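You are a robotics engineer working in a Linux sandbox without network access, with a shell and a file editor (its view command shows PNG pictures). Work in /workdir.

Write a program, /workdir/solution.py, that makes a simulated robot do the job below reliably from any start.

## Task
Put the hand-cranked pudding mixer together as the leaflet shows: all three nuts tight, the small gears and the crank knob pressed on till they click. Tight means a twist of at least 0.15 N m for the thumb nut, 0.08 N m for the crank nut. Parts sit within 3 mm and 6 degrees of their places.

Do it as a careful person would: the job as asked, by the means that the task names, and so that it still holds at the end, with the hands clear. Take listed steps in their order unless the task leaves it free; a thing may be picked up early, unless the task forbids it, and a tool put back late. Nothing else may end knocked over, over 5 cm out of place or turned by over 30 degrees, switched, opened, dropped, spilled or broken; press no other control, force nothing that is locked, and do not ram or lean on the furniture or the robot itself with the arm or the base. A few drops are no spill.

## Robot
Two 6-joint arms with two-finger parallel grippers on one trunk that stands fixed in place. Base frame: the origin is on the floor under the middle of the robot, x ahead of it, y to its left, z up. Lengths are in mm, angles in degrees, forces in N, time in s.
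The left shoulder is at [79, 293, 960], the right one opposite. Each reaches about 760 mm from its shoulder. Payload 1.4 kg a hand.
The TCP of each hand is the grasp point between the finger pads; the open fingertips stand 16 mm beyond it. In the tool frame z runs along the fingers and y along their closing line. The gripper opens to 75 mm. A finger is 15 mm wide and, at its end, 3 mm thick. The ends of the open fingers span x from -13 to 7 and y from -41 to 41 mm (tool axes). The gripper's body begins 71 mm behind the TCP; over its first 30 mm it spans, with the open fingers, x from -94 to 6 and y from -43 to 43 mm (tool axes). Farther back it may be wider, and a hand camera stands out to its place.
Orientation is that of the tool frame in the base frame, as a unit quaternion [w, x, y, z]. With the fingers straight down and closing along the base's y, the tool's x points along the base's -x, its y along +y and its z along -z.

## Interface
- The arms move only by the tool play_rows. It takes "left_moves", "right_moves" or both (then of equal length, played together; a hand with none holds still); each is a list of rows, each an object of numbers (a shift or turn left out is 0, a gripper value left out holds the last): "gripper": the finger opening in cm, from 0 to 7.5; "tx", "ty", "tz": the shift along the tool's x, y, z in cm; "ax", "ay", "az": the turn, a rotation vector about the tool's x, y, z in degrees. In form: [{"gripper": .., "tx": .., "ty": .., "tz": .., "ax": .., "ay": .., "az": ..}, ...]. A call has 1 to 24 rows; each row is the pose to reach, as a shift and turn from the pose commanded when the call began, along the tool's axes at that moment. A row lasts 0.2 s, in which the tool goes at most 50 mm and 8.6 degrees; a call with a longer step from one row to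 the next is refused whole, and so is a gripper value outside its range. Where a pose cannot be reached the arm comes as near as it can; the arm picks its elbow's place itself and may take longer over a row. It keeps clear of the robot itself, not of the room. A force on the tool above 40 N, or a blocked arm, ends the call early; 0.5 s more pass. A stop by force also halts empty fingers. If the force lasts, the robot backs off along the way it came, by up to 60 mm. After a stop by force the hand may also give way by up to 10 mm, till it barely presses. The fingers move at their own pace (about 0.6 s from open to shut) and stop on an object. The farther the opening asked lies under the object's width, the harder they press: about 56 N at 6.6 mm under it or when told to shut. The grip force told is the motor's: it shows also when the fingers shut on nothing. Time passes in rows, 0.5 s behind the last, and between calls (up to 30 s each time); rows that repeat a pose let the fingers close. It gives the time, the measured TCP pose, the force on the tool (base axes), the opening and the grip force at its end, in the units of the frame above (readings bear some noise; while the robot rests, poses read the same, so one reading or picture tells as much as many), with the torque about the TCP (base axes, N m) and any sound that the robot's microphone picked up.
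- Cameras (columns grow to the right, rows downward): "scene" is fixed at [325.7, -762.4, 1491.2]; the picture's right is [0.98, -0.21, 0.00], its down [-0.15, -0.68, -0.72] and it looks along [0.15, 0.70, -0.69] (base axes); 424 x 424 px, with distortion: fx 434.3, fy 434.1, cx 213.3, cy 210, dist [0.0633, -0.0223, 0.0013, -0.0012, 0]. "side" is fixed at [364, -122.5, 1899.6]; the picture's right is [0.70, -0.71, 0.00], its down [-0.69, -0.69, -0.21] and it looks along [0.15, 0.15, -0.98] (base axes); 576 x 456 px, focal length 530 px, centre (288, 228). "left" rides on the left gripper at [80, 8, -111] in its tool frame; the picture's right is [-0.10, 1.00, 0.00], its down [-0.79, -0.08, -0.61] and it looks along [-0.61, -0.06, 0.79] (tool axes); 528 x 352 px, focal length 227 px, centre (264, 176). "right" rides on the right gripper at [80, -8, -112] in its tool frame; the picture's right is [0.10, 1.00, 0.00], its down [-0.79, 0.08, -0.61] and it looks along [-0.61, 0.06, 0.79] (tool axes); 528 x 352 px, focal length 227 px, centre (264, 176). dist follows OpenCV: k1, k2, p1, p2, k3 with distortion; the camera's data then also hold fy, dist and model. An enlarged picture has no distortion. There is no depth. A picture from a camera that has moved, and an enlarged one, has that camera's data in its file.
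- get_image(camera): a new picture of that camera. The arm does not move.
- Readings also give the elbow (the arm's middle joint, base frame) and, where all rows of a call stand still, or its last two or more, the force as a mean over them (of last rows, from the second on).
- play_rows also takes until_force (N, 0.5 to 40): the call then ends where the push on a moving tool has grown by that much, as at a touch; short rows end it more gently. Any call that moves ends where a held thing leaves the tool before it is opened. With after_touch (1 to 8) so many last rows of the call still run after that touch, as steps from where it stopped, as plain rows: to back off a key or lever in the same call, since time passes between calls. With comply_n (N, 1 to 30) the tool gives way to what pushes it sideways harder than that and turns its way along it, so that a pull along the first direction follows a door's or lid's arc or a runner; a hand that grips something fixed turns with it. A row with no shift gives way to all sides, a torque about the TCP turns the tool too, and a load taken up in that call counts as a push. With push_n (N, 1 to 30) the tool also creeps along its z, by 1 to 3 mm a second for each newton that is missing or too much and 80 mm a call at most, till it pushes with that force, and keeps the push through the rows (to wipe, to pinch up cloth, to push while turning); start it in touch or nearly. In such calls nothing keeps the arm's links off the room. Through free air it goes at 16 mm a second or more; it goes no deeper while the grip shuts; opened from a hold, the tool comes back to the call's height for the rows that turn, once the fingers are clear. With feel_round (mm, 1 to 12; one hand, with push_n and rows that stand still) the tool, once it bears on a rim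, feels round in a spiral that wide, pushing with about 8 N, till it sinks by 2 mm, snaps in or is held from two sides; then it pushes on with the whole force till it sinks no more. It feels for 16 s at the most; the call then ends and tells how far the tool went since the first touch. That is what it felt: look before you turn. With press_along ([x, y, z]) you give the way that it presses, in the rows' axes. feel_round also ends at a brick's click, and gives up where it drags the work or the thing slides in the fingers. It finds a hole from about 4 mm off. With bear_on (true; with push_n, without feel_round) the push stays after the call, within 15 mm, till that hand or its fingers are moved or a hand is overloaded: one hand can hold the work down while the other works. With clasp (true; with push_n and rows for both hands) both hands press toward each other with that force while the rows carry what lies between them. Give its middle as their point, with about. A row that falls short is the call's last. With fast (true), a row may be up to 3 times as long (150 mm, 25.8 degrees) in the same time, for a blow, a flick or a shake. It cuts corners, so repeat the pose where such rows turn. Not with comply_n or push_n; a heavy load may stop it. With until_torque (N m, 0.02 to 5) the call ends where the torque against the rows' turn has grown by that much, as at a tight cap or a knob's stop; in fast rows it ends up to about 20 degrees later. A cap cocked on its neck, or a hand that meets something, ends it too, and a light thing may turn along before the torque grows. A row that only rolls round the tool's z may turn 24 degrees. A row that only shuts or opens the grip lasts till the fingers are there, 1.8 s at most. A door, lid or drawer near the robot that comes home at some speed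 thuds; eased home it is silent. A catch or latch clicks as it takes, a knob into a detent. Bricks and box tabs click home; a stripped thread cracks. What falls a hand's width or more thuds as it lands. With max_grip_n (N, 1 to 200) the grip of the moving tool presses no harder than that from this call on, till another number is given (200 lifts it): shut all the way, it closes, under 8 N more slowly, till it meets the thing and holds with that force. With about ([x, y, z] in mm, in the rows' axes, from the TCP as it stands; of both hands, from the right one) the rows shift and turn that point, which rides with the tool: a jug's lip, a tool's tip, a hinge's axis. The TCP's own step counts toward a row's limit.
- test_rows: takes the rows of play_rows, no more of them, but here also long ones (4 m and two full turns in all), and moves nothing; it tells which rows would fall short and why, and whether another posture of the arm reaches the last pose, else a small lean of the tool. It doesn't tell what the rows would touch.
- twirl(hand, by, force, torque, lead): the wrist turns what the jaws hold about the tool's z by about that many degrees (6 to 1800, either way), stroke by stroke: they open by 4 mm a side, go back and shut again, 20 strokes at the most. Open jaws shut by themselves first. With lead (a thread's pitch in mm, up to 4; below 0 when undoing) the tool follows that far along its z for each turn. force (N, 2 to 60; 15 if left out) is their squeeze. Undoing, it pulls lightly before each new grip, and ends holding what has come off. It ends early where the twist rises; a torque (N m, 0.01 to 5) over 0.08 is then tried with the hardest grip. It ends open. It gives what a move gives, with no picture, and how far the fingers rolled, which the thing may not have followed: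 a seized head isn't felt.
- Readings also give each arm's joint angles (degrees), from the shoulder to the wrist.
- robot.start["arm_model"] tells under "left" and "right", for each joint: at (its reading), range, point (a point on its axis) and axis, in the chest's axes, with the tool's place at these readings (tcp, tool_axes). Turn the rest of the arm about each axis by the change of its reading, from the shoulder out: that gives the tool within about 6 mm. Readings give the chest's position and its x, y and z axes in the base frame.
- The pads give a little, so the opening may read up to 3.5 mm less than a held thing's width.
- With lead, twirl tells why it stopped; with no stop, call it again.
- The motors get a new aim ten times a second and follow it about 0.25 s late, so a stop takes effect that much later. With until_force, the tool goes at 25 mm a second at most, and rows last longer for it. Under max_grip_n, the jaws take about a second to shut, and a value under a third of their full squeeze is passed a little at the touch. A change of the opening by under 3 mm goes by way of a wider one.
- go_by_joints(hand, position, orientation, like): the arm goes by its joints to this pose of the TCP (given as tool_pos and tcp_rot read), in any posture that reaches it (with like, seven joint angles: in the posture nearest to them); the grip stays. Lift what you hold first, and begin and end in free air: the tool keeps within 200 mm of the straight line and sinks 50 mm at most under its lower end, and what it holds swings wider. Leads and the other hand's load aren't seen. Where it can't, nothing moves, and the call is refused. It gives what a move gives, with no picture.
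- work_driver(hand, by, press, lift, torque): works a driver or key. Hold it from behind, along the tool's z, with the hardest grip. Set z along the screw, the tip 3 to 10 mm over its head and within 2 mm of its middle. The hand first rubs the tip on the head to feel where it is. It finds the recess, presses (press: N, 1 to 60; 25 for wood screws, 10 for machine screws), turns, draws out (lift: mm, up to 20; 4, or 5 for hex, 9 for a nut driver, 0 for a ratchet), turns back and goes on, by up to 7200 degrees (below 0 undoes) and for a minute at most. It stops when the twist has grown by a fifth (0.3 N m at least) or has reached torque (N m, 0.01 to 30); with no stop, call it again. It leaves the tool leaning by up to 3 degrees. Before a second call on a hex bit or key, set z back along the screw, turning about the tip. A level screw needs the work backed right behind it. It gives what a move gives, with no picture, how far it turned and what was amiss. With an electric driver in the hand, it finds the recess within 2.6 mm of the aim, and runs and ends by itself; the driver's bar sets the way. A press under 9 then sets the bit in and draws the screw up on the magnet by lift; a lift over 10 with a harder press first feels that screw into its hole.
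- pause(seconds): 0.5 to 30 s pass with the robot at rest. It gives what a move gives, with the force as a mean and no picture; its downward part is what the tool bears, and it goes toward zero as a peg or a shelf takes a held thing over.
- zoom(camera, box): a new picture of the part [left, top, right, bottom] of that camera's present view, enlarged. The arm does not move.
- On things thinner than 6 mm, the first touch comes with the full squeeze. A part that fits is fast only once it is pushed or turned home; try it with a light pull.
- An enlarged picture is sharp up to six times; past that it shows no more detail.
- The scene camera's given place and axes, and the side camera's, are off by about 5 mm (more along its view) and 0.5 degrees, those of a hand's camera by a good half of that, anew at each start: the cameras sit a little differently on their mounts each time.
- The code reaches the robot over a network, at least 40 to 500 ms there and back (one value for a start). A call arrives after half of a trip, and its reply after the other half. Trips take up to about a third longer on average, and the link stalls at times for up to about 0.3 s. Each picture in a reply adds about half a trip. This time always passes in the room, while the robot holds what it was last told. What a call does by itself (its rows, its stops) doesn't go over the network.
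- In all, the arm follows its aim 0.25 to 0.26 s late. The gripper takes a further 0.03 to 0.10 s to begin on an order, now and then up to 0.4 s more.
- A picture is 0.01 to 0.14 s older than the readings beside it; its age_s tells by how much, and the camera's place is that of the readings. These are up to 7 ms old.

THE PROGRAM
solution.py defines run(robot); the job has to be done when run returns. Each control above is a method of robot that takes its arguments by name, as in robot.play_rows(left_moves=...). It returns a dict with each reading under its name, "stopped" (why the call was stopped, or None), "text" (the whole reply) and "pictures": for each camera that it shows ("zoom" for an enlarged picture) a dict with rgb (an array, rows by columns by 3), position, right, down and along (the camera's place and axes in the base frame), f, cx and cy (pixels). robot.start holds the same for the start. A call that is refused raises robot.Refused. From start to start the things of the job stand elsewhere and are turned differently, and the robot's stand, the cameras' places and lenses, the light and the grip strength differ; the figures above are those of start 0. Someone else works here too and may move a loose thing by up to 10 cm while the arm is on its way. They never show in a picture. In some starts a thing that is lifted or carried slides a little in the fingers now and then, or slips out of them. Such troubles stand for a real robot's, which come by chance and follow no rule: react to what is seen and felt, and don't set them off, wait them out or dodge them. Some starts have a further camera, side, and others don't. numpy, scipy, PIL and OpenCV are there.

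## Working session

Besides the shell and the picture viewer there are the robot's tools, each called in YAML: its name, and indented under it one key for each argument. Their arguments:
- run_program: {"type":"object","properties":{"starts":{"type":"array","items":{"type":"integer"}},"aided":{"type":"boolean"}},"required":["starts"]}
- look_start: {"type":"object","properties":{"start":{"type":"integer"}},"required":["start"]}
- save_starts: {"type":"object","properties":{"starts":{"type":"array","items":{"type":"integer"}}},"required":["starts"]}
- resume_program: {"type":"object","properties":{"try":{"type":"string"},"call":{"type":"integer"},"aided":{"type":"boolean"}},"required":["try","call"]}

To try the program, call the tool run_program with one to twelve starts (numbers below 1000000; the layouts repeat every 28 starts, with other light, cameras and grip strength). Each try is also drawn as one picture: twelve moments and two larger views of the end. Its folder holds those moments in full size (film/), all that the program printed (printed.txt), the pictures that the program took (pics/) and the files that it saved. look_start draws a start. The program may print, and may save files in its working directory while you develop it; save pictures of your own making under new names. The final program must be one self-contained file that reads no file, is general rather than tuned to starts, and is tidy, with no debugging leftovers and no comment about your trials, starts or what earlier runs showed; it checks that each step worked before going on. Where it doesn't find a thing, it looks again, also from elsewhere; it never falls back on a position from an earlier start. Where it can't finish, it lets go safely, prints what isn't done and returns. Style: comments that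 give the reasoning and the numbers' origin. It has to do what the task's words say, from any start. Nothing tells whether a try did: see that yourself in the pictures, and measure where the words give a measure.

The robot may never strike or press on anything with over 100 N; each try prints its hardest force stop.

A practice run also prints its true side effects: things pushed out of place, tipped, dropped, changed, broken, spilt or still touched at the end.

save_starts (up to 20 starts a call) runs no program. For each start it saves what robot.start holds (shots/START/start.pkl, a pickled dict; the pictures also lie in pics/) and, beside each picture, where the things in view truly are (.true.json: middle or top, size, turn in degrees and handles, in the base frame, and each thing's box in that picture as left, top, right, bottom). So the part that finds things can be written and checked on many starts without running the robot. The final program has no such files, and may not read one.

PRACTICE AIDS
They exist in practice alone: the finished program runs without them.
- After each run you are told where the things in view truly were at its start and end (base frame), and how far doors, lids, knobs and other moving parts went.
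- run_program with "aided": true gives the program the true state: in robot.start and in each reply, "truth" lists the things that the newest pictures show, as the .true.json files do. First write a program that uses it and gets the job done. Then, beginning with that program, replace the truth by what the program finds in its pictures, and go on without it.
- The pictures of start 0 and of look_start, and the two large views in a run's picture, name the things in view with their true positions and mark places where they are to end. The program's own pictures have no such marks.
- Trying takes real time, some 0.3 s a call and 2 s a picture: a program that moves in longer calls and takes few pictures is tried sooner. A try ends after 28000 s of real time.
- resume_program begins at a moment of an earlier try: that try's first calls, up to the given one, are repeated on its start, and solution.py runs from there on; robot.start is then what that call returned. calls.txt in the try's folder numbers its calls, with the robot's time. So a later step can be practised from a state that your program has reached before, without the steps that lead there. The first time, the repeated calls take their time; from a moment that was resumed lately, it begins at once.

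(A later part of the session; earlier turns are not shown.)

```bash
cd /workdir && cat src/40_kin.py src/50_arm.py src/65_plan.py
```

```text
# ======================================================================================
# The arm's geometry
# ======================================================================================

DOWN = np.diag([-1.0, 1.0, -1.0])


def facing(yaw, tilt=0.0):
    """Tool axes: fingers down, camera behind them as seen along `yaw`, tipped forward by `tilt`."""
    return rot([0, 0, yaw]) @ rot([0, -tilt, 0]) @ DOWN


class Linkage:
    """Kinematics of one arm. Joints: base yaw, three pitches, wrist yaw and roll, with the
    signs of the right arm; the lengths are those of robot.start["arm_model"]."""

    UPPER, FORE, BEND = 264.0, math.hypot(245, 60), math.degrees(math.atan2(60, 245))
    HUB, WRIST, HAND, ASIDE = 20.0, 74.0, 166.3, 44.0
    # The joints' ranges; the elbow is kept from quite straight, where it could not be steered.
    LOW, HIGH = np.array([-148, -88, 19, -88, 2, -118.0]), np.array([148, 118, 175, 88, 178, 118.0])
    # The kg of each link that each joint bears: guesses, since the calibration scales the sag.
    BORNE = np.triu(np.tile([1.4, 1.0, 0.45, 0.4, 0.7], (6, 1)), -1)

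    def __init__(self, base):
        self.base = np.array(base, float)

    def chain(self, q):
        """The tool's pose, and a point on each joint's axis with that axis."""
        out, side = heading(q[0]), heading(q[0] + 90)

        def pitched(angle):
            return math.sin(math.radians(angle)) * out + math.cos(math.radians(angle)) * UP

        shoulder = self.base + self.HUB * out
        elbow = shoulder + self.UPPER * pitched(q[1])
        wrist = elbow + self.FORE * pitched(q[1] + q[2] - self.BEND)
        neck, across = pitched(q[1:4].sum()), pitched(q[1:4].sum() + 90)
        z = math.sin(math.radians(q[4])) * neck - math.cos(math.radians(q[4])) * side
        x = math.cos(math.radians(q[5])) * across + math.sin(math.radians(q[5])) * np.cross(z, across)
        knuckle = wrist + self.WRIST * neck
        T = pose(knuckle + self.HAND * z + self.ASIDE * x, np.c_[x, np.cross(z, x), z])
        return T, np.array([self.base, shoulder, elbow, wrist, knuckle, knuckle]), \
            np.array([UP, side, side, side, -across, z])

    def spare(self, q):
        """How many degrees the joint that is nearest to a stop is from it. The last degrees of the
        elbow add next to no reach, so there 1.5 mm of reach count as one."""
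        reach = (self.UPPER + self.FORE) * (1 - math.cos(math.radians(q[2] - self.BEND) / 2))
        return float(min((q - self.LOW).min(), (self.HIGH - q).min(), reach / 1.5))

    def joints(self, T, nearest=False):
        """Joint angles for a tool pose; beyond the stretched arm None, or the nearest."""
        x, z = T[:3, 0], T[:3, 2]
        knuckle = T[:3, 3] - self.HAND * z - self.ASIDE * x - self.base
        yaw = math.degrees(math.atan2(knuckle[1], knuckle[0]))
        out, side = heading(yaw), heading(yaw + 90)
        neck = unit(z - (z @ side) * side)
        pitch = math.degrees(math.atan2(neck @ out, neck[2])) % 360
        across = np.cross(side, neck)
        wrist = knuckle - self.WRIST * neck - self.HUB * out
        cosine = (wrist @ wrist - self.UPPER ** 2 - self.FORE ** 2) / (2 * self.UPPER * self.FORE)
        if abs(cosine) > 1 and not nearest:
            return None
        cosine = np.clip(cosine, -1, 1)
        bend = math.acos(cosine)
        shoulder = math.degrees(math.atan2(wrist @ out, wrist[2])
                                - math.atan2(self.FORE * math.sin(bend), self.UPPER + self.FORE * cosine))
        elbow = math.degrees(bend) + self.BEND
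        return np.array([yaw, shoulder, elbow, pitch - shoulder - elbow,
                         math.degrees(math.acos(np.clip(-z @ side, -1, 1))),
                         math.degrees(math.atan2(x @ np.cross(z, across), x @ across))])

    def weight(self, q):
        """Gravity's torque on each joint in N m."""
        T, points, axes = self.chain(q)
        places = [(points[1] + points[2]) / 2, (points[2] + points[3]) / 2, points[4],
                  points[5] + 35 * axes[5], apply(T, [-self.ASIDE, 0, -95])]
        moments = self.BORNE @ places - self.BORNE.sum(1)[:, None] * points
        return 0.00981 * (moments[:, 0] * axes[:, 1] - moments[:, 1] * axes[:, 0])


# ======================================================================================
# An arm: where it truly is by its readings, its moves and its camera
# ======================================================================================

class Trouble(Exception):
    """A step did not go as it should."""


def between(A, B, pace):
    """Even steps from pose A to pose B, each of at most `pace` mm and 7.4 degrees: the 24 rows of
    a call then stay under half a turn."""
    step = gap(B, A)
    count = max(1, math.ceil(max(norm(step[:3]) / pace, norm(step[3:]) / 7.4)))
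    return [nudged(A, step * (k + 1) / count) for k in range(count)]


class Arm:
    """Poses are true ones in the table's frame, unless they are called `read` or `aim`."""

    # What lies between readings and truth: shift (mm) and tilt of the arm's base, the joints'
    # offsets, their sag per N m of gravity, a turn of the tool (degrees). The first row is the
    # usual value on this type of arm, the second how much it varies.
    USUAL = np.array([0, 0, 0, 0, -0.8, 0, 0, 0, 0, 0, 0, 0, 0, 0.03, 0.02, 0.3, 0.85, 0, 0, 0, 0.0])
    VARIES = np.array([12, 6, 5, 0.3, 0.35, 0.01, 0.7, 0.7, 1, 3, 2.5, 3.5, 0.01, 0.02, 0.08, 0.12, 0.3, 0.01,
                       0.15, 0.1, 0.01])
    PLAY = np.array([0.11, 0.05, 0.04, 0.04, 0.06, 0.06])       # slack in the joints, degrees

    def __init__(self, robot, name):
        self.robot, self.name = robot, name
        model, chest = robot.start["arm_model"][name], np.round(robot.start["chest position"])
        self.linkage = Linkage(chest + [*model["point"][0][:2], model["point"][1][2]])
        self.side = 1 if name == "left" else -1
        self.errors = self.USUAL.copy()
        self.take(robot.start)
        self.aim, self.lag, self.tries, self.adrift = self.read, np.zeros(6), 0, False
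        self.told_mounts = [inv(self.read) @ camera_pose(robot.start["pictures"][name])]
        self.mount = self.told_mount = self.told_mounts[0]      # the camera in the tool's frame
        self.camera = View(robot.start["pictures"][name])
        self.held = self.hold = self.grip = None        # the thing in the fingers, its pose there, the Grip
        self.clicked = False

    def take(self, reply):
        w, x, y, z = reply[self.name + "_tcp_rot"]
        self.read = pose(reply[self.name + "_tool_pos"], Rotation.from_quat([x, y, z, w]).as_matrix())
        self.opening = reply[self.name + "_grip_width"]
        self.force = np.array(reply[self.name + "_contact_force"], float)
        self.reply = reply

    def call(self, control, **arguments):
        try:
            self.take(getattr(self.robot, control)(**arguments))
        except self.robot.Refused as refusal:
            raise Trouble(f"the robot refused a move: {refusal}") from None
        self.clicked |= bool(re.search(r"heard.*(snap|click)", self.reply["text"]))
        return self.reply

    # ---- readings and truth ----

    def base_error(self):
        return nudged(pose(self.linkage.base), self.errors[:6]) @ pose(-self.linkage.base)

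    def model(self, q, point=None):
        """The true pose at the joint readings q. Given a point that rides with the tool, also
        how it shifts and turns with each of the errors."""
        weight = self.linkage.weight(q)
        T, points, axes = self.linkage.chain(q + self.errors[6:12] + self.errors[12:18] * weight)
        B = self.base_error()
        T = B @ T @ pose(R=rot(self.errors[18:]))
        if point is None:
            return T
        points = np.r_[[B[:3] @ [*self.linkage.base, 1]] * 3, apply(B, points), [T[:3, 3]] * 3]
        axes = np.r_[np.eye(3), axes @ B[:3, :3].T, T[:3, :3].T]
        turns = np.c_[np.radians(np.cross(axes, point - points)), axes].T
        return T, np.c_[np.eye(6)[:, :3], turns[:, :9], turns[:, 3:9] * weight, turns[:, 9:]]

    def truly(self, read):
        return self.model(self.linkage.joints(read, nearest=True))

    @property
    def T(self):
        return self.truly(self.read)

    def joints_for(self, T, spare=2.0):
        """The joint readings at which the tool is truly at T; None if it can't get there."""
        q = self.linkage.joints(inv(self.base_error()) @ T @ pose(R=rot(-self.errors[18:])), spare < 0)
        if q is None:
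            return None
        read = q - self.errors[6:12] - self.errors[12:18] * self.linkage.weight(q)
        return read if min(self.linkage.spare(q), self.linkage.spare(read)) > spare else None

    def reading_for(self, T):
        q = self.joints_for(T, spare=0.0)
        if q is None:
            raise Trouble(f"the {self.name} arm can't reach {T[:3, 3].round()}")
        return self.linkage.chain(q)[0]

    # ---- moves ----

    def play(self, aims, opening=None, after=0, **options):
        """Play poses (as read) as rows, with that opening `after` so many of them. Returns why the
        robot stopped early, if it did."""
        for first in range(0, len(aims), 24):
            rows = []
            for aim in aims[first:first + 24]:
                step = inv(self.aim) @ aim
                numbers = np.r_[step[:3, 3] / 10, rot_vector(step)].round(4).tolist()
                rows.append(dict(zip(("tx", "ty", "tz", "ax", "ay", "az"), numbers)))
                if opening is not None and first + len(rows) > after:
                    rows[-1]["gripper"] = float(opening) / 10
            reply = self.call("play_rows", **{self.name + "_moves": rows}, **options)
            stopped = reply["stopped"]
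            if "as far as the arm can" in reply["text"] or norm(gap(aim, self.read)[:3]) > 45:
                stopped = stopped or "a row fell short"
            # After a stop, or when the robot has steered by itself, only the reading tells the aim.
            self.aim = aim
            if stopped or "push_n" in options:
                self.aim, self.lag, self.tries, self.adrift = self.read, np.zeros(6), 0, True
            if stopped:
                return stopped
        return None

    def settle(self):
        """In free air the tool rests on its aim, which a load at the last stop may have hidden."""
        if self.adrift:
            self.aim, self.lag, self.tries, self.adrift = self.read, np.zeros(6), 0, False

    def line(self, aim, pace=30.0):
        """Rows from the present aim straight to another, `pace` mm or 7.4 degrees at a time."""
        return between(self.aim, aim, pace)

    def follow(self, legs, opening=None, paces=(25, 44, 25)):
        """Go along lists of joint readings, waiting a row after each so as not to cut the corner.
        The fingers move only once the first leg has taken them clear."""
        self.settle()
        aims, self.lag, self.tries, ends = [self.aim], np.zeros(6), 0, []
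        for leg, pace in zip(legs, paces):
            poses = [self.linkage.chain(q)[0] for q in leg]
            if len(between(poses[0], poses[-1], 1.0)) > 1 or leg is legs[-1]:
                for T, after in zip(poses, poses[1:] + [None]):
                    if after is None or len(between(aims[-1], after, pace)) > 1:
                        aims += between(aims[-1], T, pace)
                aims.append(aims[-1])
            ends.append(len(aims) - 1)
        stopped = self.play(aims[1:], opening, ends[0])
        if stopped:
            raise Trouble(f"the {self.name} arm was stopped on its way: {stopped}")

    def aim_for(self, T):
        return nudged(self.reading_for(T), -self.lag)

    def move(self, T, pace=30.0, opening=None, **options):
        return self.play(self.line(self.aim_for(T), pace), opening, **options)

    def approach(self, T, times=1, away=np.zeros(3)):
        """Come down on pose T from just above and aside.

        Friction and play leave the tool a few millimetres off its aim, but always by the same
        `lag`, give or take half a millimetre, when it comes the same way. So each try improves
        the mean of that lag, and the move may go on straight down without a swerve."""
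        self.settle()
        aside = unit(np.cross(UP, T[:3, 3] - self.linkage.base))
        aside = away + (aside if aside @ away >= 0 else -aside)
        for _ in range(times):
            aim = self.aim_for(T)
            via = shifted(aim, 5 * UP + 2.5 * aside)
            stopped = self.play(self.line(via, 12) + [via, shifted(aim, 2.5 * UP), aim])
            if stopped:
                raise Trouble(f"the {self.name} arm was stopped: {stopped}")
            self.tries += 1
            self.lag = self.lag + (gap(self.read, aim) - self.lag) / min(self.tries, 4)

    def rest(self, seconds=0.5):
        self.call("pause", seconds=seconds)

    # ---- the camera ----

    def cover(self):
        """What rides with the camera and hides its view."""
        back = inv(self.mount)
        hand = [(finger_shape(self.opening, edges=False), back)]
        return hand + ([(self.held.shape, back @ self.hold)] if self.held else [])

    def close_up(self, points, margin):
        """A view enlarged round the points, with `margin` mm to spare."""
        self.camera.T = self.T @ self.mount
        return self.picture(self.camera.frame(points, margin))

    def overview(self):
        """The upper half of the picture, which the fingers leave free, at twice the size."""
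        width, height = (self.camera.size // 2).tolist()
        view, beside = (self.picture([left, 0, left + width, height]) for left in (0, width))
        view.rgb, view.size = np.hstack([view.rgb, beside.rgb]), view.size * [2, 1]
        return view

    def picture(self, box=None):
        if box is None:
            picture = self.robot.get_image(camera=self.name)["pictures"][self.name]
        else:
            picture = self.robot.zoom(camera=self.name, box=box)["pictures"]["zoom"]
        # The arm creeps after a move, and the picture's own data tell where to.
        self.told_camera = camera_pose(picture)
        self.read = self.told_camera @ inv(self.told_mount)
        return View(picture, self.T @ self.mount, self.cover())

    def compare_mount(self):
        """Straight after a picture at rest: learn where the readings put the camera on the tool."""
        self.rest()
        self.told_mounts.append(inv(self.read) @ self.told_camera)
        steps = [gap(T, self.told_mounts[0]) for T in self.told_mounts]
        self.told_mount = nudged(self.told_mounts[0], np.median(steps, 0))

    def find_mount(self, views):
        """The camera sits some millimetres off its told place; the open fingers show by how much."""
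        views = [view.moved(self.told_mount) for view in views]
        fingers, spread = finger_shape(self.opening), [3, 3, 3.5, 0.25, 0.25, 0.25]
        fits = [fit(views, fingers, pose([x, y, 0]), spread, reach=3, anchor=np.eye(4))
                for x in (-4, 0, 4) for y in (-4, 0, 4)]
        best = max(fits, key=lambda found: found.score)
        self.mount = inv(best.T) @ self.told_mount
        return best.score


def calibrate(arms, sightings, T):
    """Fit the arms' errors, and the pose T of one upright thing, to sightings of that thing.

    A sighting is (arm, joint readings, the thing's pose in the camera's frame, its covariance
    there). Returns the thing's pose and how many standard deviations each sighting is off."""
    size = len(Arm.USUAL)
    weights = np.ones(len(sightings))
    for _ in range(6):
        H = np.diag(np.r_[np.tile(Arm.VARIES ** -2, len(arms)), 1e-4, 1e-4, 1e-4])
        b = H @ np.r_[np.concatenate([Arm.USUAL - arm.errors for arm in arms]), 0, 0, 0]
        misfits = []
        for (arm, q, seen, covariance), weight in zip(sightings, weights):
            tool, rates = arm.model(q, T[:3, 3])
            camera = tool @ arm.mount
            turn, slack = np.kron(np.eye(2), camera[:3, :3]), rates[:, 6:12] * Arm.PLAY
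            info = np.linalg.inv(turn @ covariance @ turn.T + slack @ slack.T)
            J = np.zeros((6, len(b)))
            J[:, arms.index(arm) * size:][:, :size] = rates
            J[:, -3:] = -np.eye(6)[:, [0, 1, 5]]
            miss = gap(T, camera @ seen)
            H += weight * J.T @ info @ J
            b += weight * J.T @ info @ miss
            misfits.append(math.sqrt(miss @ info @ miss / 6))
        step = np.linalg.solve(H, b)
        for k, arm in enumerate(arms):
            arm.errors = arm.errors + step[k * size:][:size]
        T = nudged(T, np.r_[step[-3:-1], 0, 0, 0, step[-1]])
        if norm(step) < 3:      # once it has closed in, let outliers count less
            weights = 1 / (1 + (np.array(misfits) / 2.5) ** 2)
    return T, misfits


# ======================================================================================
# Planning: which hand takes a part how, so that it can also put it where it belongs
# ======================================================================================

class Grip:
    """A way to hold a part. hold: its pose in the tool's frame; gape: the opening next to it."""

    def __init__(self, kind, handle, turn, tilt, spare=14.0):
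        point, self.width, _ = kind.handles[handle]
        self.kind, self.handle, self.tilt, self.gape = kind, handle, tilt, min(self.width + spare, 75.0)
        self.cost = abs(tilt) / 12 + 2.5 * (handle > 0) + 2 * (spare < 14)
        # A fingertip is a wedge whose end spans x = -4 to 6 at z = 15 to 16. The handle's upright
        # line leaves by that end, and one of these corners is the lowest point.
        R = facing(turn, tilt)
        tip = np.array([1 + 2.5 * math.sin(math.radians(tilt)), 0, 15])
        drop = -((np.array([[5.8, 0, 16], [-3, 0, 16]]) - tip) @ R[2]).min()
        self.hold = inv(pose(point + drop * UP - R @ tip, R))
        # How high over its grip the hand waits: clear of a low part, and round a tall one's tip.
        self.rise = min(kind.height - point[2] + 14, 30.0)

    def holds(self, opening):
        """Whether the fingers have shut on the handle; their pads give by up to 3.5 mm."""
        return self.width - 4.5 < opening < self.width + 2


@functools.lru_cache(None)
def grips_of(kind, makeshift):
    """The grips in which the hand is clear of the part itself and of the table. The more it is
    tilted, the farther it reaches, and the lower its camera hangs."""
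    tilts = (0, 10, 20, 30, 38, 45, 50, 53, 56, 60, 65, 70)
    tilts += (-10, -20, -30, -35, -40, -45) if kind.lean else (-12, -24) if makeshift else ()
    if makeshift:
        grips = [Grip(kind, handle, turn + more, tilt, 7.0) for handle, (_, _, turns) in enumerate(kind.handles)
                 for turn in turns for more in ((0, 7.5) if turns is ANY else (0,)) for tilt in tilts]
    else:
        grips = [Grip(kind, 0, turn, tilt) for turn in kind.handles[0][2] for tilt in tilts]
    thing = Thing(kind, upright([500, 0, TABLE]))
    relief = Relief([thing])
    return [grip for grip in grips
            if relief.room(apply(thing.T @ inv(grip.hold), hand_points(round(grip.width + 16), 1)), 0) > 1]


def hover_over(arm, T, rise):
    """Where the hand waits and looks before it goes to pose T round a part: `rise` mm higher,
    and drawn back along the fingers if it must be."""
    for back in (0.0, 0.5, 1.0):
        way = (1 - back) * UP - back * T[:3, 2]
        hover = shifted(T, rise * way / way[2])
        if arm.joints_for(shifted(hover, 6 * UP)) is not None:
            return hover
    return None


def strain(arm, T, opening, relief):
    """How awkward a pose of the hand is: 0 if not at all, None if it is out of the question."""
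    q = arm.joints_for(T, spare=2.5)
    if q is None or not -80 < q[0] * arm.side < 85:
        return None
    hand = hand_points(round(opening), arm.side)
    points, tips = apply(T, hand), hand[:, 2] > -25
    if relief.room(points[tips], 0) < 1 or relief.room(points[~tips], 6) < 3 or in_own_way(arm, points):
        return None
    cramped = sum(relief.room(points[tips], beside) < 1 or relief.room(points[~tips], 2 * beside + 4) < 7
                  for beside in (2, 4, 8))
    return 1.2 * cramped + max(0, 12 - arm.linkage.spare(q)) / 4 + abs(q[5]) / 200


def is_trapped(arm, T, grip, relief):
    """Whether the hand at pose T can't rise straight up far enough to be clear of the things round it."""
    points = apply(T, np.r_[hand_points(round(grip.width), arm.side), apply(grip.hold, grip.kind.rim)])
    return arm.joints_for(shifted(T, max(MARGIN - relief.room(points, 30), 0) * UP)) is None


def hidden_share(arm, T, grip, relief):
    """The share of the part that other things hide from the camera of a hand at pose T."""
    rim, handle = grip.kind.rim, np.array(grip.kind.handles[grip.handle][0])
    points = apply(T @ grip.hold, np.r_[rim, (rim + handle * [1, 1, 0]) / 2] + (handle[2] + 3) * UP)
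    sights = points + (apply(T, arm.mount[:3, 3]) - points) * np.linspace(0.1, 0.9, 33)[:, None, None]
    return float((sights[..., 2] < relief.under(sights)).any(0).mean())


class Move:
    """An arm takes a part in a grip and brings it to the pose `goal`."""

    def __init__(self, cost, arm, grip, goal=None):
        self.cost, self.arm, self.grip, self.goal = cost, arm, grip, goal


def takings(arms, kind, T, relief, makeshift=False):
    """The ways to take a part that stands at T, best first; the relief is that of all else."""
    found = []
    for arm in arms:
        for grip in grips_of(kind, makeshift):
            tool = T @ inv(grip.hold)
            cost = strain(arm, tool, grip.gape, relief)
            if cost is not None:
                hover = hover_over(arm, tool, grip.rise)
                waiting = None if hover is None else strain(arm, hover, grip.gape, relief)
                if waiting is not None:
                    cost = max(cost, waiting) + 5 * is_trapped(arm, tool, grip, relief) + 6 * hidden_share(arm, tool, grip, relief)
                    found.append(Move(cost + grip.cost, arm, grip))
    return sorted(found, key=lambda move: move.cost)


def bringing(takes, goals, rise, relief):
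    """The best of those ways that also brings the part down on one of the goals from `rise` mm above."""
    best, tried = None, set()
    for take in takes:
        if best and best.cost <= take.cost:
            break
        if take.grip.kind.spins is ANY:       # then all headings of the hand come to the same
            if (take.arm, take.grip.tilt) in tried:
                continue
            tried.add((take.arm, take.grip.tilt))
        for goal in goals:
            tool = goal @ inv(take.grip.hold)
            cost = strain(take.arm, tool, take.grip.gape, relief)
            above = None if cost is None else take.arm.joints_for(shifted(tool, rise * UP))
            if above is not None:
                # A part may come to lie 2 degrees askew in the fingers, which takes 8 mm more reach.
                cost += take.cost + max(0, 10 - take.arm.linkage.spare(above)) / 1.5
                cost += 8 * hidden_share(take.arm, tool, take.grip, relief)
                if not best or cost < best.cost:
                    best = Move(cost, take.arm, take.grip, goal)
    return best


@functools.lru_cache(None)
def tippings(grip):
    """The poses, on the floor at the origin, to which a hand in that grip can tip a fallen part and let
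    it go, each with how awkward it is; best first."""
    kind, found = grip.kind, []
    for lean in kind.release:
        for way in (1, -1):
            T = pose(R=facing(0, grip.tilt + way * (kind.lean - lean))) @ grip.hold
            T = shifted(T, -apply(T, kind.shape.corners)[:, 2].min() * UP)
            hand = hand_points(round(grip.gape), 1)
            heights = apply(T @ inv(grip.hold), hand)[:, 2]
            if abs(lean_of(T @ kind.stance) - lean) < 2 and heights.min() > 1 and heights[hand[:, 2] < -25].min() > 7:
                found.append(((lean - kind.release[0]) / 12, T))
    return found


def spun(seats, spins):
    return [seat @ upright([0, 0, 0], spin) for seat in seats for spin in spins]


def turn_left(goals, T):
    """How awkward the turn from pose T to the nearest of the goals is."""
    return min(abs(wrap(yaw_of(T) - yaw_of(goal))) for goal in goals) / 30


def reach_of(arms, point):
    """The arm that is nearest to a point, and its distance as seen from above."""
    return min(((norm((point - arm.linkage.base)[:2]), arm) for arm in arms), key=lambda pair: pair[0])[::-1]


def rim_grips():
    """Poses of the tool, in the bowl's frame, with a finger on either side of its wall.

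    The wall leans out by 12 degrees, and its middle is at radius 90 where the fingertips come."""
    return [upright([0, 0, 0], round_by) @ pose([90, 0, 73], rot([0, 11.9, 0]) @ facing(flip, tilt)) @ pose([-1, 0, -15])
            for round_by in range(0, 360, 15) if 40 < round_by % 180 < 140 for flip in (90, -90) for tilt in (0, 15)]


def slide_poses(A, B):
    step = gap(B, A)
    count = math.ceil(max(norm(step[:3]) / 15, abs(step[5]) / 7, 1))
    return [nudged(A, step * k / count) for k in range(count + 1)]


def footprint(T):
    """Outline of the room that the mixer needs at pose T, for a hand to get at what stands next to it."""
    points = np.concatenate([ring(118)] + [ring(48, at=(way * STUD, 0)) for way in (-1, 1)])
    return apply(T, at_height(points, 0))[:, :2]


def swept_by(poses, things):
    """Those of the things that the bowl would touch, or come to stand too near to, on its slide.
    Low things only meet its foot, and not if it moves away from them."""
    middles = np.array([T[:2, 3] for T in poses])
    ears = np.array([apply(T, [way * STUD, 0, 0])[:2] for T in poses for way in (-1, 1)])
    found = []
    for thing in things:
        points = apply(thing.T, thing.kind.rim)[:, None, :2]
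        from_middle, from_ears = (lengths(points - these).min(0) for these in (middles, ears))
        near = from_middle[1:].min() < min(97 if thing.kind.handles else 88, from_middle[0])
        if thing.kind.handles:
            near |= from_middle[-1] < 112 or from_ears[-2:].min() < 42
            near |= thing.kind.height > 60 and (from_middle.min() < 108 or from_ears.min() < 38)
        if near:
            found.append(thing)
    return found
```

```bash
cd /workdir && cat dev/falls.py dev/pics.py dev/x5.py dev/tap.py dev/truth.py dev/state.py; cat dev/log.sh dev/dry2.sh dev/lint.py; ls runs | tail -20
```

```text
exec(open('/workdir/dev/pics.py').read())
import re
def after(run,tag):
    d=f'/workdir/runs/{run}'; L=world(f'{d}/state_{tag}.pkl'); n=pickle.load(open(f'{d}/state_{tag}.pkl','rb'))['calls']
    nxt=[int(l.split()[4]) for l in open(d+'/debug.txt') if l.startswith('== STATE drop') and int(l.split()[4])>n]
    a=len(pics_upto(d,n)); fs=pics_upto(d,nxt[0] if nxt else 9999)[a:]
    fs=[f for f in fs if f.endswith('zoom')]; over,close=[],[]; k=0
    while k<len(fs):
        v=load(fs[k]); arm=min(L.arms,key=lambda a:(v.told[1,3]-a.linkage.base[1])**2) 
        w=load(fs[k+1]) if k+1<len(fs) else None
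        # which arm: the one whose joints fit
        c=[a for a in L.arms if (lambda q:q is not None and a.linkage.spare(q)>0)(a.linkage.joints(v.told@inv(a.told_mount)))]
        if len(c)==1: arm=c[0]
        elif c: 
            p=v.on_plane(v.size/2,TABLE); arm=reach_of(L.arms,p)[0]
        v=view_of(arm,fs[k],40)
        if w is not None and norm(w.eye-v.told[:3,3])<2 and abs(v.f-454)<3:
            v.rgb,v.size=np.hstack([v.rgb,w.rgb]),v.size*[2,1]; over.append(v); k+=2
        else: close.append(v); k+=1
    return L,over,close
def offset(run,L):
    m=re.search(r'mixer bowl middle \[([^\]]*)\]',open(f'/workdir/runs/{run}/'+'film.txt').read()) if False else None
BOWLS={'0':[646,94],'2':[549,99],'6':[606,5],'7':[635,46],'9':[548,144],'13':[580,7]}
FAILS=[('041_start0','drop1',THUMB_NUT,[677,-157,738]),('041_start0','drop5',CRANK,[506,-368,730]),('041_start2','drop1',KNOB,[373,106,739]),('041_start2','drop2',CRANK_NUT,[504,177,726]),
('041_start2','drop3',BEATER,[482,-310,749]),('041_start9','drop0',CRANK_NUT,[492,437,739]),('041_start9','drop2',SMALL_GEAR,[529,-200,736]),('041_start13','drop1',LARGE_GEAR,[509,271,741])]
def place(run,L,c): return np.array(c)+np.r_[L.bowl.T[:2,3]-BOWLS[run.split('start')[1]],0]
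exec(open('/workdir/dev/orb.py').read())
KK={k.name:k for k in PARTS+(BOWL,TRAY,TUBE)}
def load(path):
    d=json.load(open(path+'.json')); d['rgb']=np.array(Image.open(path+'.png').convert('RGB')); return View(d)
exec(open('/workdir/dev/tap.py').read().split('def debug')[0]); exec(open('/workdir/dev/truth.py').read()); exec(open('/workdir/dev/state.py').read())
def world(path,start=0,cls=Fitter):
    st=pickle.load(open(path,'rb')); r=type('R',(),{})(); r.start=pickle.load(open(f'/workdir/shots/{start}/start.pkl','rb')); r.start.update(st['start']); r.seen=[]
    return load_state(cls(r),st)
def view_of(a,path,opening):
    v=load(path); a.read=v.told@inv(a.told_mount); a.opening=opening; v.T=a.T@a.mount; v.cover=a.cover(); return v
def debug(*a): print(*a)
def pics_upto(d,calls):
    fs=[f[:-5] for f in sorted(glob.glob(d+'/pics/*.json'),key=lambda f:int(f.split('/')[-1].split('_')[0])) if '.true' not in f and '/000_' not in f]
    ns=[int(l.split()[0]) for l in open(d+'/calls.txt') if l.split() and l.split()[-1] in('get_image','zoom')]
    ns=ns[len(ns)-len(fs):]
    return [f for f,k in zip(fs,ns) if k<=calls]
def at_state(run,tag,n=2,back=0):
    d=f'/workdir/runs/{run}'; L=world(f'{d}/state_{tag}.pkl'); fs=pics_upto(d,pickle.load(open(f'{d}/state_{tag}.pkl','rb'))['calls'])
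    a=L.busy; fs=fs[len(fs)-n-back:len(fs)-back]
    return L,a,[view_of(a,f,a.opening) for f in fs]
def overlay(L,a,v,up=1,gain=1,extra=()):
    items=[(L.mixer(),L.bowl.T)]+([(a.held.shape,v.T@inv(a.mount)@a.hold)] if a.held else [])+list(extra)
    v=copy.copy(v); v.cover=v.cover[:1]
    return draw(v,items,up,gain=gain)
def tru(L,kind):
    return '; '.join(f"{t['centre']} y{t['yaw']} t{t['tilt']}" for t in L.robot.seen if NAMES.get(t['name']) is kind)
def drop(L,thing,rng,gentle):
    take=L.ways_to_take(thing)[0]; arm=take.arm
    L.pick(thing,arm,take.grip); rel=L.relief([thing])
    for _ in range(4000):
        p=np.array([rng.uniform(380,540),arm.side*rng.uniform(60,480),0]); p[2]=rel.under(p)
        if rel.under(p,50+thing.kind.extent)>TABLE+13 or L.on_table(p)<95: continue
        out=p-arm.linkage.base; yaw=math.degrees(math.atan2(out[1],out[0]))+rng.uniform(-90,90)
        tilt=take.grip.tilt+(0 if gentle else rng.uniform(35,80)*rng.choice([1,1,-.6]))
        T=pose(p,facing(yaw,tilt)); T=shifted(T,(p[2]+(20 if gentle else rng.uniform(35,110))-apply(T@arm.hold,thing.shape.corners)[:,2].min())*UP)
        if strain(arm,T,60,rel) is not None and rel.room(apply(T,body_of(arm)),14)>15:
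            try: L.go(arm,T); break
            except Trouble as e:
                if 'clear way' not in str(e): raise
    arm.play([arm.aim]*4,min(75,arm.opening+30)); arm.rest(1.0)
    thing.T=arm.T@arm.hold; L.lose(thing); arm.held=None
    debug('DROP',thing.kind.name,'from',thing.T[:3,3].round(),'lean',round(lean_of(thing.T)))
def run(robot):
    robot=Tap(robot); L=Fitter(robot); L.learn_arms(); from_truth(L); L.must_search=False
    L.table=np.array([[min(apply(t.T,t.kind.rim)[:,0].min() for t in L.things)-8,L.middle[1]-560],[760,L.middle[1]+560]])
    seed=int(abs(robot.start['left_tool_pos'][1])*10); rng=np.random.default_rng(seed)
    L.workplace=L.bowl.T
    kinds=[BEATER,CRANK,KNOB,LARGE_GEAR,THUMB_NUT,SMALL_GEAR,CRANK_NUT,LID,COVER,KNOB,CRANK,BEATER]
    real=L.look_from_above; looks=[0]
    def counted(*a,**k):
        looks[0]+=1
        if looks[0]>24: raise SystemError('too many looks')
        return real(*a,**k)
    L.look_from_above=counted
    for j,i in enumerate(rng.permutation(len(kinds))[:6]):
        kind=kinds[i]; n0=len(robot.log)
        if n0>400: break
        c=sorted([t for t in L.loose() if t.kind is kind],key=lambda t:reach_of(L.arms,t.T[:3,3])[1])
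        if not c: continue
        try: drop(L,c[0],rng,rng.uniform()<.15)
        except Trouble as e:
            debug('SKIP',kind.name,e)
            try: L.free_hand()
            except Trouble: pass
            if not L.must_search: continue
        dump(L,f'drop{j}'); res='FAILED'; looks[0]=0; t0=time.process_time()
        try:
            for attempt in range(3):
                try:
                    L.free_hand()
                    if L.must_search: L.find_missing(); debug('TRUE',tru(L,kind))
                    if kind in L.missing(): res='NOTFOUND'; break
                    looks[0]=0; L.stand_all_up()
                    res='OK'; break
                except Trouble as e: debug('TROUBLE',e); on_trouble(L); L.workplace=L.bowl.T
        except SystemError as e:
            res='NOTFOUND'
            if 'looks' not in str(e): break
        robot.get_image(camera='scene')
        debug('RESULT',kind.name,res,'calls',len(robot.log)-n0,'cpu',round(time.process_time()-t0),[truth_of(L,t) for t in L.loose() if t.kind.part is kind],'ALL',tru(L,kind))
        for k in L.missing():
            if k.handles: k.count=sum(x.kind.part is k for x in L.things)
        L.must_search=False; L.last_seen=None
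        for t in [t for t in L.things if t.kind.lean]: t.kind=copy.copy(t.kind); t.kind.lean=0; KN[t.kind]=t.kind.name
    debug('THE END')

import pickle, time
LIMIT=4500
np.set_printoptions(suppress=True, linewidth=200, precision=2)
def debug(*a):
    with open('debug.txt','a') as f: print(*a,file=f)
class Tap:
    """records calls"""
    def __init__(s, robot):
        s._r = robot; s.start = s.start0 = robot.start; s.Refused = robot.Refused; s.log = [('start', {}, None)]; s.truth = robot.start.get('truth'); s.before=0
        s.seen=list(s.truth or []); s.pics=0; s.every={}
    def __getattr__(s, name):
        f = getattr(s._r, name)
        def g(**kw):
            if time.time()-T0>LIMIT: debug('OUT OF TIME'); raise SystemError('dev time limit')
            try: r = f(**kw)
            except s.Refused as e:
                debug('REFUSED',name,e); raise
            s.log.append((name, kw, None))
            extra=[l for l in r['text'].split('\n') if not any(k in l for k in('time:','_tool_pos','_tcp_rot','_contact_force','_moment','_grip_','_joint angles','_elbow','chest','joints allow','mean force','.png','age_s','the torque grew','stops so far'))]+([r['stopped']] if r.get('stopped') and 'limit' in r['stopped'] else [])
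            if extra and name not in('get_image','zoom'): debug('   >>',len(s.log)-1+s.before,name,' | '.join(extra)[:400])
            if r.get('truth'):
                s.truth = r['truth']; names={t['name'] for t in s.truth}
                s.seen=list(s.truth)+[t for t in s.seen if t['name'] not in names]
                for t in s.truth: s.every[t['name'],tuple(t['centre'][:2])]=t
            s.last=r
            return r
        return g
NAMES={'mixer bowl':BOWL,'wire beater':BEATER,'gear bridge':BRIDGE,'large gear':LARGE_GEAR,'gear cover':COVER,'crank arm':CRANK,'splash lid':LID,'small gear':SMALL_GEAR,'thumb nut':THUMB_NUT,'crank nut':CRANK_NUT,'crank knob':KNOB,'grey lid tray':TRAY,'grey gear tray':TRAY}
def true_thing(t,off=(0,0,0)):
    k=NAMES[t['name']]; c={CRANK:[22,0,0],LID:[0,64,0]}.get(k,[0,0,0])
    return Thing(k,upright([*(np.array(t['centre'])+off)[:2],t['foot_top_z'][0]],t['yaw'])@pose(-np.array(c,float)))
import base64, zlib
KINDS={k.name+(str(i) if i else ''):k for p in PARTS+(BOWL,TRAY,TUBE) for i,k in enumerate(stances(p))}; KN={k:n for n,k in KINDS.items()}
def dump(L,tag):
    th=L.things
    d=dict(things=[(KN[t.kind],t.T,None,t.tight) for t in th],mounted=[th.index(t) for t in L.mounted],
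        start={k:L.robot.start0[k] for k in('arm_model','chest position')},busy=L.arms.index(L.busy),tried=[(KN[k],T) for k,T in L.tried],
        arms=[dict({k:getattr(a,k) for k in('errors','aim','lag','tries','mount','told_mount','hold','read','opening')},held=th.index(a.held) if a.held in th else None,
                   grip=a.grip and dict(vars(a.grip),kind=KN[a.grip.kind])) for a in L.arms],
        attrs={k:v for k,v in vars(L).items() if isinstance(v,(int,float,bool,np.ndarray,np.floating))})
    n=len(L.robot.log)-1+L.robot.before
    d['calls']=n; pickle.dump(d,open(f'state_{tag}.pkl','wb')); debug('== STATE',tag,'call',n,'t',round(time.time()-T0))
def load_state(L,d,live=False):
    L.things=[]
    for n,T,home,tight in d['things']:
        t=Thing(KINDS[n],pose(T[:3,3],Rotation.from_matrix(T[:3,:3]).as_matrix())); t.tight=tight; L.things.append(t)
    L.mounted=[L.things[i] for i in d['mounted']]; L.busy=L.arms[d['busy']]; L.tried=[(KINDS[n],T) for n,T in d['tried']]
    L.bowl=[t for t in L.things if t.kind is BOWL][0]; vars(L).update(d['attrs'])
    for a,s in zip(L.arms,d['arms']):
        vars(a).update({k:v for k,v in s.items() if not(live and k in('read','opening'))}); a.held=None if s['held'] is None else L.things[s['held']]; a.told_mounts=[a.told_mount]
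        if s['grip']: a.grip=Grip.__new__(Grip); vars(a.grip).update(s['grip'],kind=KINDS[s['grip']['kind']])
    return L
def restore(cls,robot,blob):
    st=dict(robot._r.pause(seconds=0.5))
    d=min((pickle.loads(zlib.decompress(base64.b64decode(b))) for b in blob),key=lambda d:sum(norm(a['read'][:3,3]-st[n+'_tool_pos']) for a,n in zip(d['arms'],('left','right'))))
    st.update(d['start'])
    st['pictures']={n:robot._r.get_image(camera=n)['pictures'][n] for n in('left','right')}
    robot.start=robot.start0=st; robot.before=d['calls']+3
    return load_state(cls(robot),d,True)
def truth_near(L,kind,seat):
    T=L.robot.seen; b=[t for t in T if t['name']=='mixer bowl']
    if not b: return None
    b=b[0]
    yaw=b['yaw']+np.clip(wrap(yaw_of(L.bowl.T)-b['yaw'],180),-.5,.5)+180*(abs(wrap(yaw_of(L.bowl.T)-b['yaw']))>90)
    B=inv(upright(np.array(b['centre'])-[0,0,56],yaw))
    c=[(gap(B@shifted(true_thing(t).T,(t['centre'][2]-t['size'][2]/2-t['foot_top_z'][0])*UP),seat),t) for t in T if NAMES.get(t['name']) is kind]
    if not c: return None
    g,t=min(c,key=lambda p:norm(p[0][:3]))
    return f"{g[:3].round(1)} y{round(g[5])} t{t['tilt']}"+(f" BOWLTILT {b['tilt']}" if b['tilt'] else '')
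T0=time.time(); NT=[0]
def on_trouble(L):
    NT[0]+=1; dump(L,f'trouble{NT[0]}')
    debug('   truth:','; '.join(f"{t['name']} {t['centre']} y{t['yaw']} t{t['tilt']}" for t in L.robot.seen if t['name'] in NAMES and (t['tilt']>4 or NAMES[t['name']] in L.missing() or t['name']=='mixer bowl' or any(a.held and a.held.kind is NAMES[t['name']] for a in L.arms))))
def surveyed(L):
    dump(L,'surveyed')
    tr=[t for t in L.robot.every.values() if t['name'] in NAMES]; b=[t for t in tr if t['name']=='mixer bowl']
    if b:
        off=L.bowl.T[:3,3]+56*UP-b[0]['centre']; tr=[true_thing(t,off) for t in tr]; out=[]
        for t in L.things:
            e=min([(round(norm((t.T-x.T)[:2,3])),round(wrap(yaw_of(t.T)-yaw_of(x.T),t.kind.period or 1e-6)*(t.kind.period>20))) for x in tr if x.kind is t.kind]+[(999,0)])
            if t.kind is not TUBE and (e[0]>4 or abs(e[1])>4): out.append(f'{t.kind.name} {e}')
        debug('SURVEY off:',out,'missing',[k.name for k in L.missing()])
def final_truth(L):
    if not L.robot.truth: return
    L.robot.get_image(camera='scene')
    for t in L.mounted: debug('FINAL',t.kind.name,truth_near(L,t.kind,inv(L.bowl.T)@t.T))
def from_truth(L):
    """skip the survey"""
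    L.robot.get_image(camera='scene')
    tr=[t for t in L.robot.every.values() if t['name'] in NAMES]; b=[t for t in tr if t['name']=='mixer bowl'][0]
    off=L.bowl.T[:3,3]+56*UP-b['centre']
    for t in tr[::-1]:
        th=true_thing(t,off)
        if sum(x.kind is th.kind for x in L.things)<th.kind.count and not any(overlap(th,x) for x in L.things): L.things.append(th)
    for k in L.missing():
        if k.handles: debug('NOT IN TRUTH',k.name); k.count=sum(x.kind is k for x in L.things)
def truth_of(L,thing):
    m=apply(thing.T,thing.kind.middle); c=[t for t in L.robot.seen if NAMES.get(t['name']) is thing.kind.part]
    if not c: return None
    t=min(c,key=lambda t:norm((m-t['centre'])[:2])); return f"at {m.round()} y{round(yaw_of(thing.T))} l{round(lean_of(thing.T))} true {t['centre']} y{t['yaw']} t{t['tilt']}"
#!/bin/bash
# log.sh run_start  -> the main events
grep -E "^(FETCH|ASIDE|WORKPLACE|BOWL|TROUBLE|   truth|SURVEY|SEATED|WIND|THE END|bearer|== STATE trouble|Traceback)|STUCK" runs/$1/debug.txt | awk '/^STUCK/{n++;next}{if(n)print "  stuck x" n; n=0; print}' | sed 's/  */ /g; s/\[ /[/g; s/ \]/]/g' | cut -c1-${2:-200}
#!/bin/bash
cd /workdir
OMP_NUM_THREADS=1 timeout 560 python3 dev/dry.py 0 9 $1 > /tmp/d0.txt 2>&1 &
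OMP_NUM_THREADS=1 timeout 560 python3 dev/dry.py 10 19 $1 > /tmp/d1.txt 2>&1; wait; cat /tmp/d0.txt /tmp/d1.txt | awk '/^[0-9]+ ok/{printf "%s:%s ", $1,$4; next}{print "\n" $0}' | grep -v '^$' | cut -c1-200
import ast,builtins,symtable,sys,re
src=open('/workdir/solution.py').read(); top=symtable.symtable(src,'s','exec')
known={s.get_name() for s in top.get_symbols() if s.is_assigned() or s.is_imported() or s.is_namespace()}|set(dir(builtins))
def walk(t):
    for s in t.get_symbols():
        if s.is_global() and s.is_referenced() and s.get_name() not in known: print('undefined',s.get_name(),'in',t.get_name())
        if t.get_type()=='function' and s.is_local() and not s.is_referenced() and not s.is_parameter() and s.get_name()!='_' and not any(s.get_name() in [x.get_name() for x in c.get_symbols()] for c in t.get_children()): print('unused',s.get_name(),'in',t.get_name())
    for c in t.get_children(): walk(c)
walk(top)
tree=ast.parse(src)
defs={n.name for n in ast.walk(tree) if isinstance(n,(ast.FunctionDef,ast.ClassDef))}
stores={n.attr for n in ast.walk(tree) if isinstance(n,ast.Attribute) and isinstance(n.ctx,ast.Store)}|{t.id for n in ast.walk(tree) if isinstance(n,ast.ClassDef) for a in n.body if isinstance(a,ast.Assign) for t in ast.walk(a) if isinstance(t,ast.Name)}
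for n in ast.walk(tree):
    if isinstance(n,ast.Attribute) and isinstance(n.value,ast.Name) and n.value.id in('self','arm','fitter','step','thing','grip','view','kind','nut') and n.attr not in defs|stores: print('attr?',n.value.id,n.attr,n.lineno)
for d in sorted(defs|stores):
    if len(re.findall(r'\b'+d+r'\b',src))<2 and d not in('run','__init__'): print('never used',d)
037_start3
038_start28
038_start32
038_start34
038_start35
038_start37
038_start41
038_start42
038_start44
039_start34
039_start37
039_start42
039_start44
040_start42
041_start0
041_start13
041_start2
041_start6
041_start7
041_start9
```

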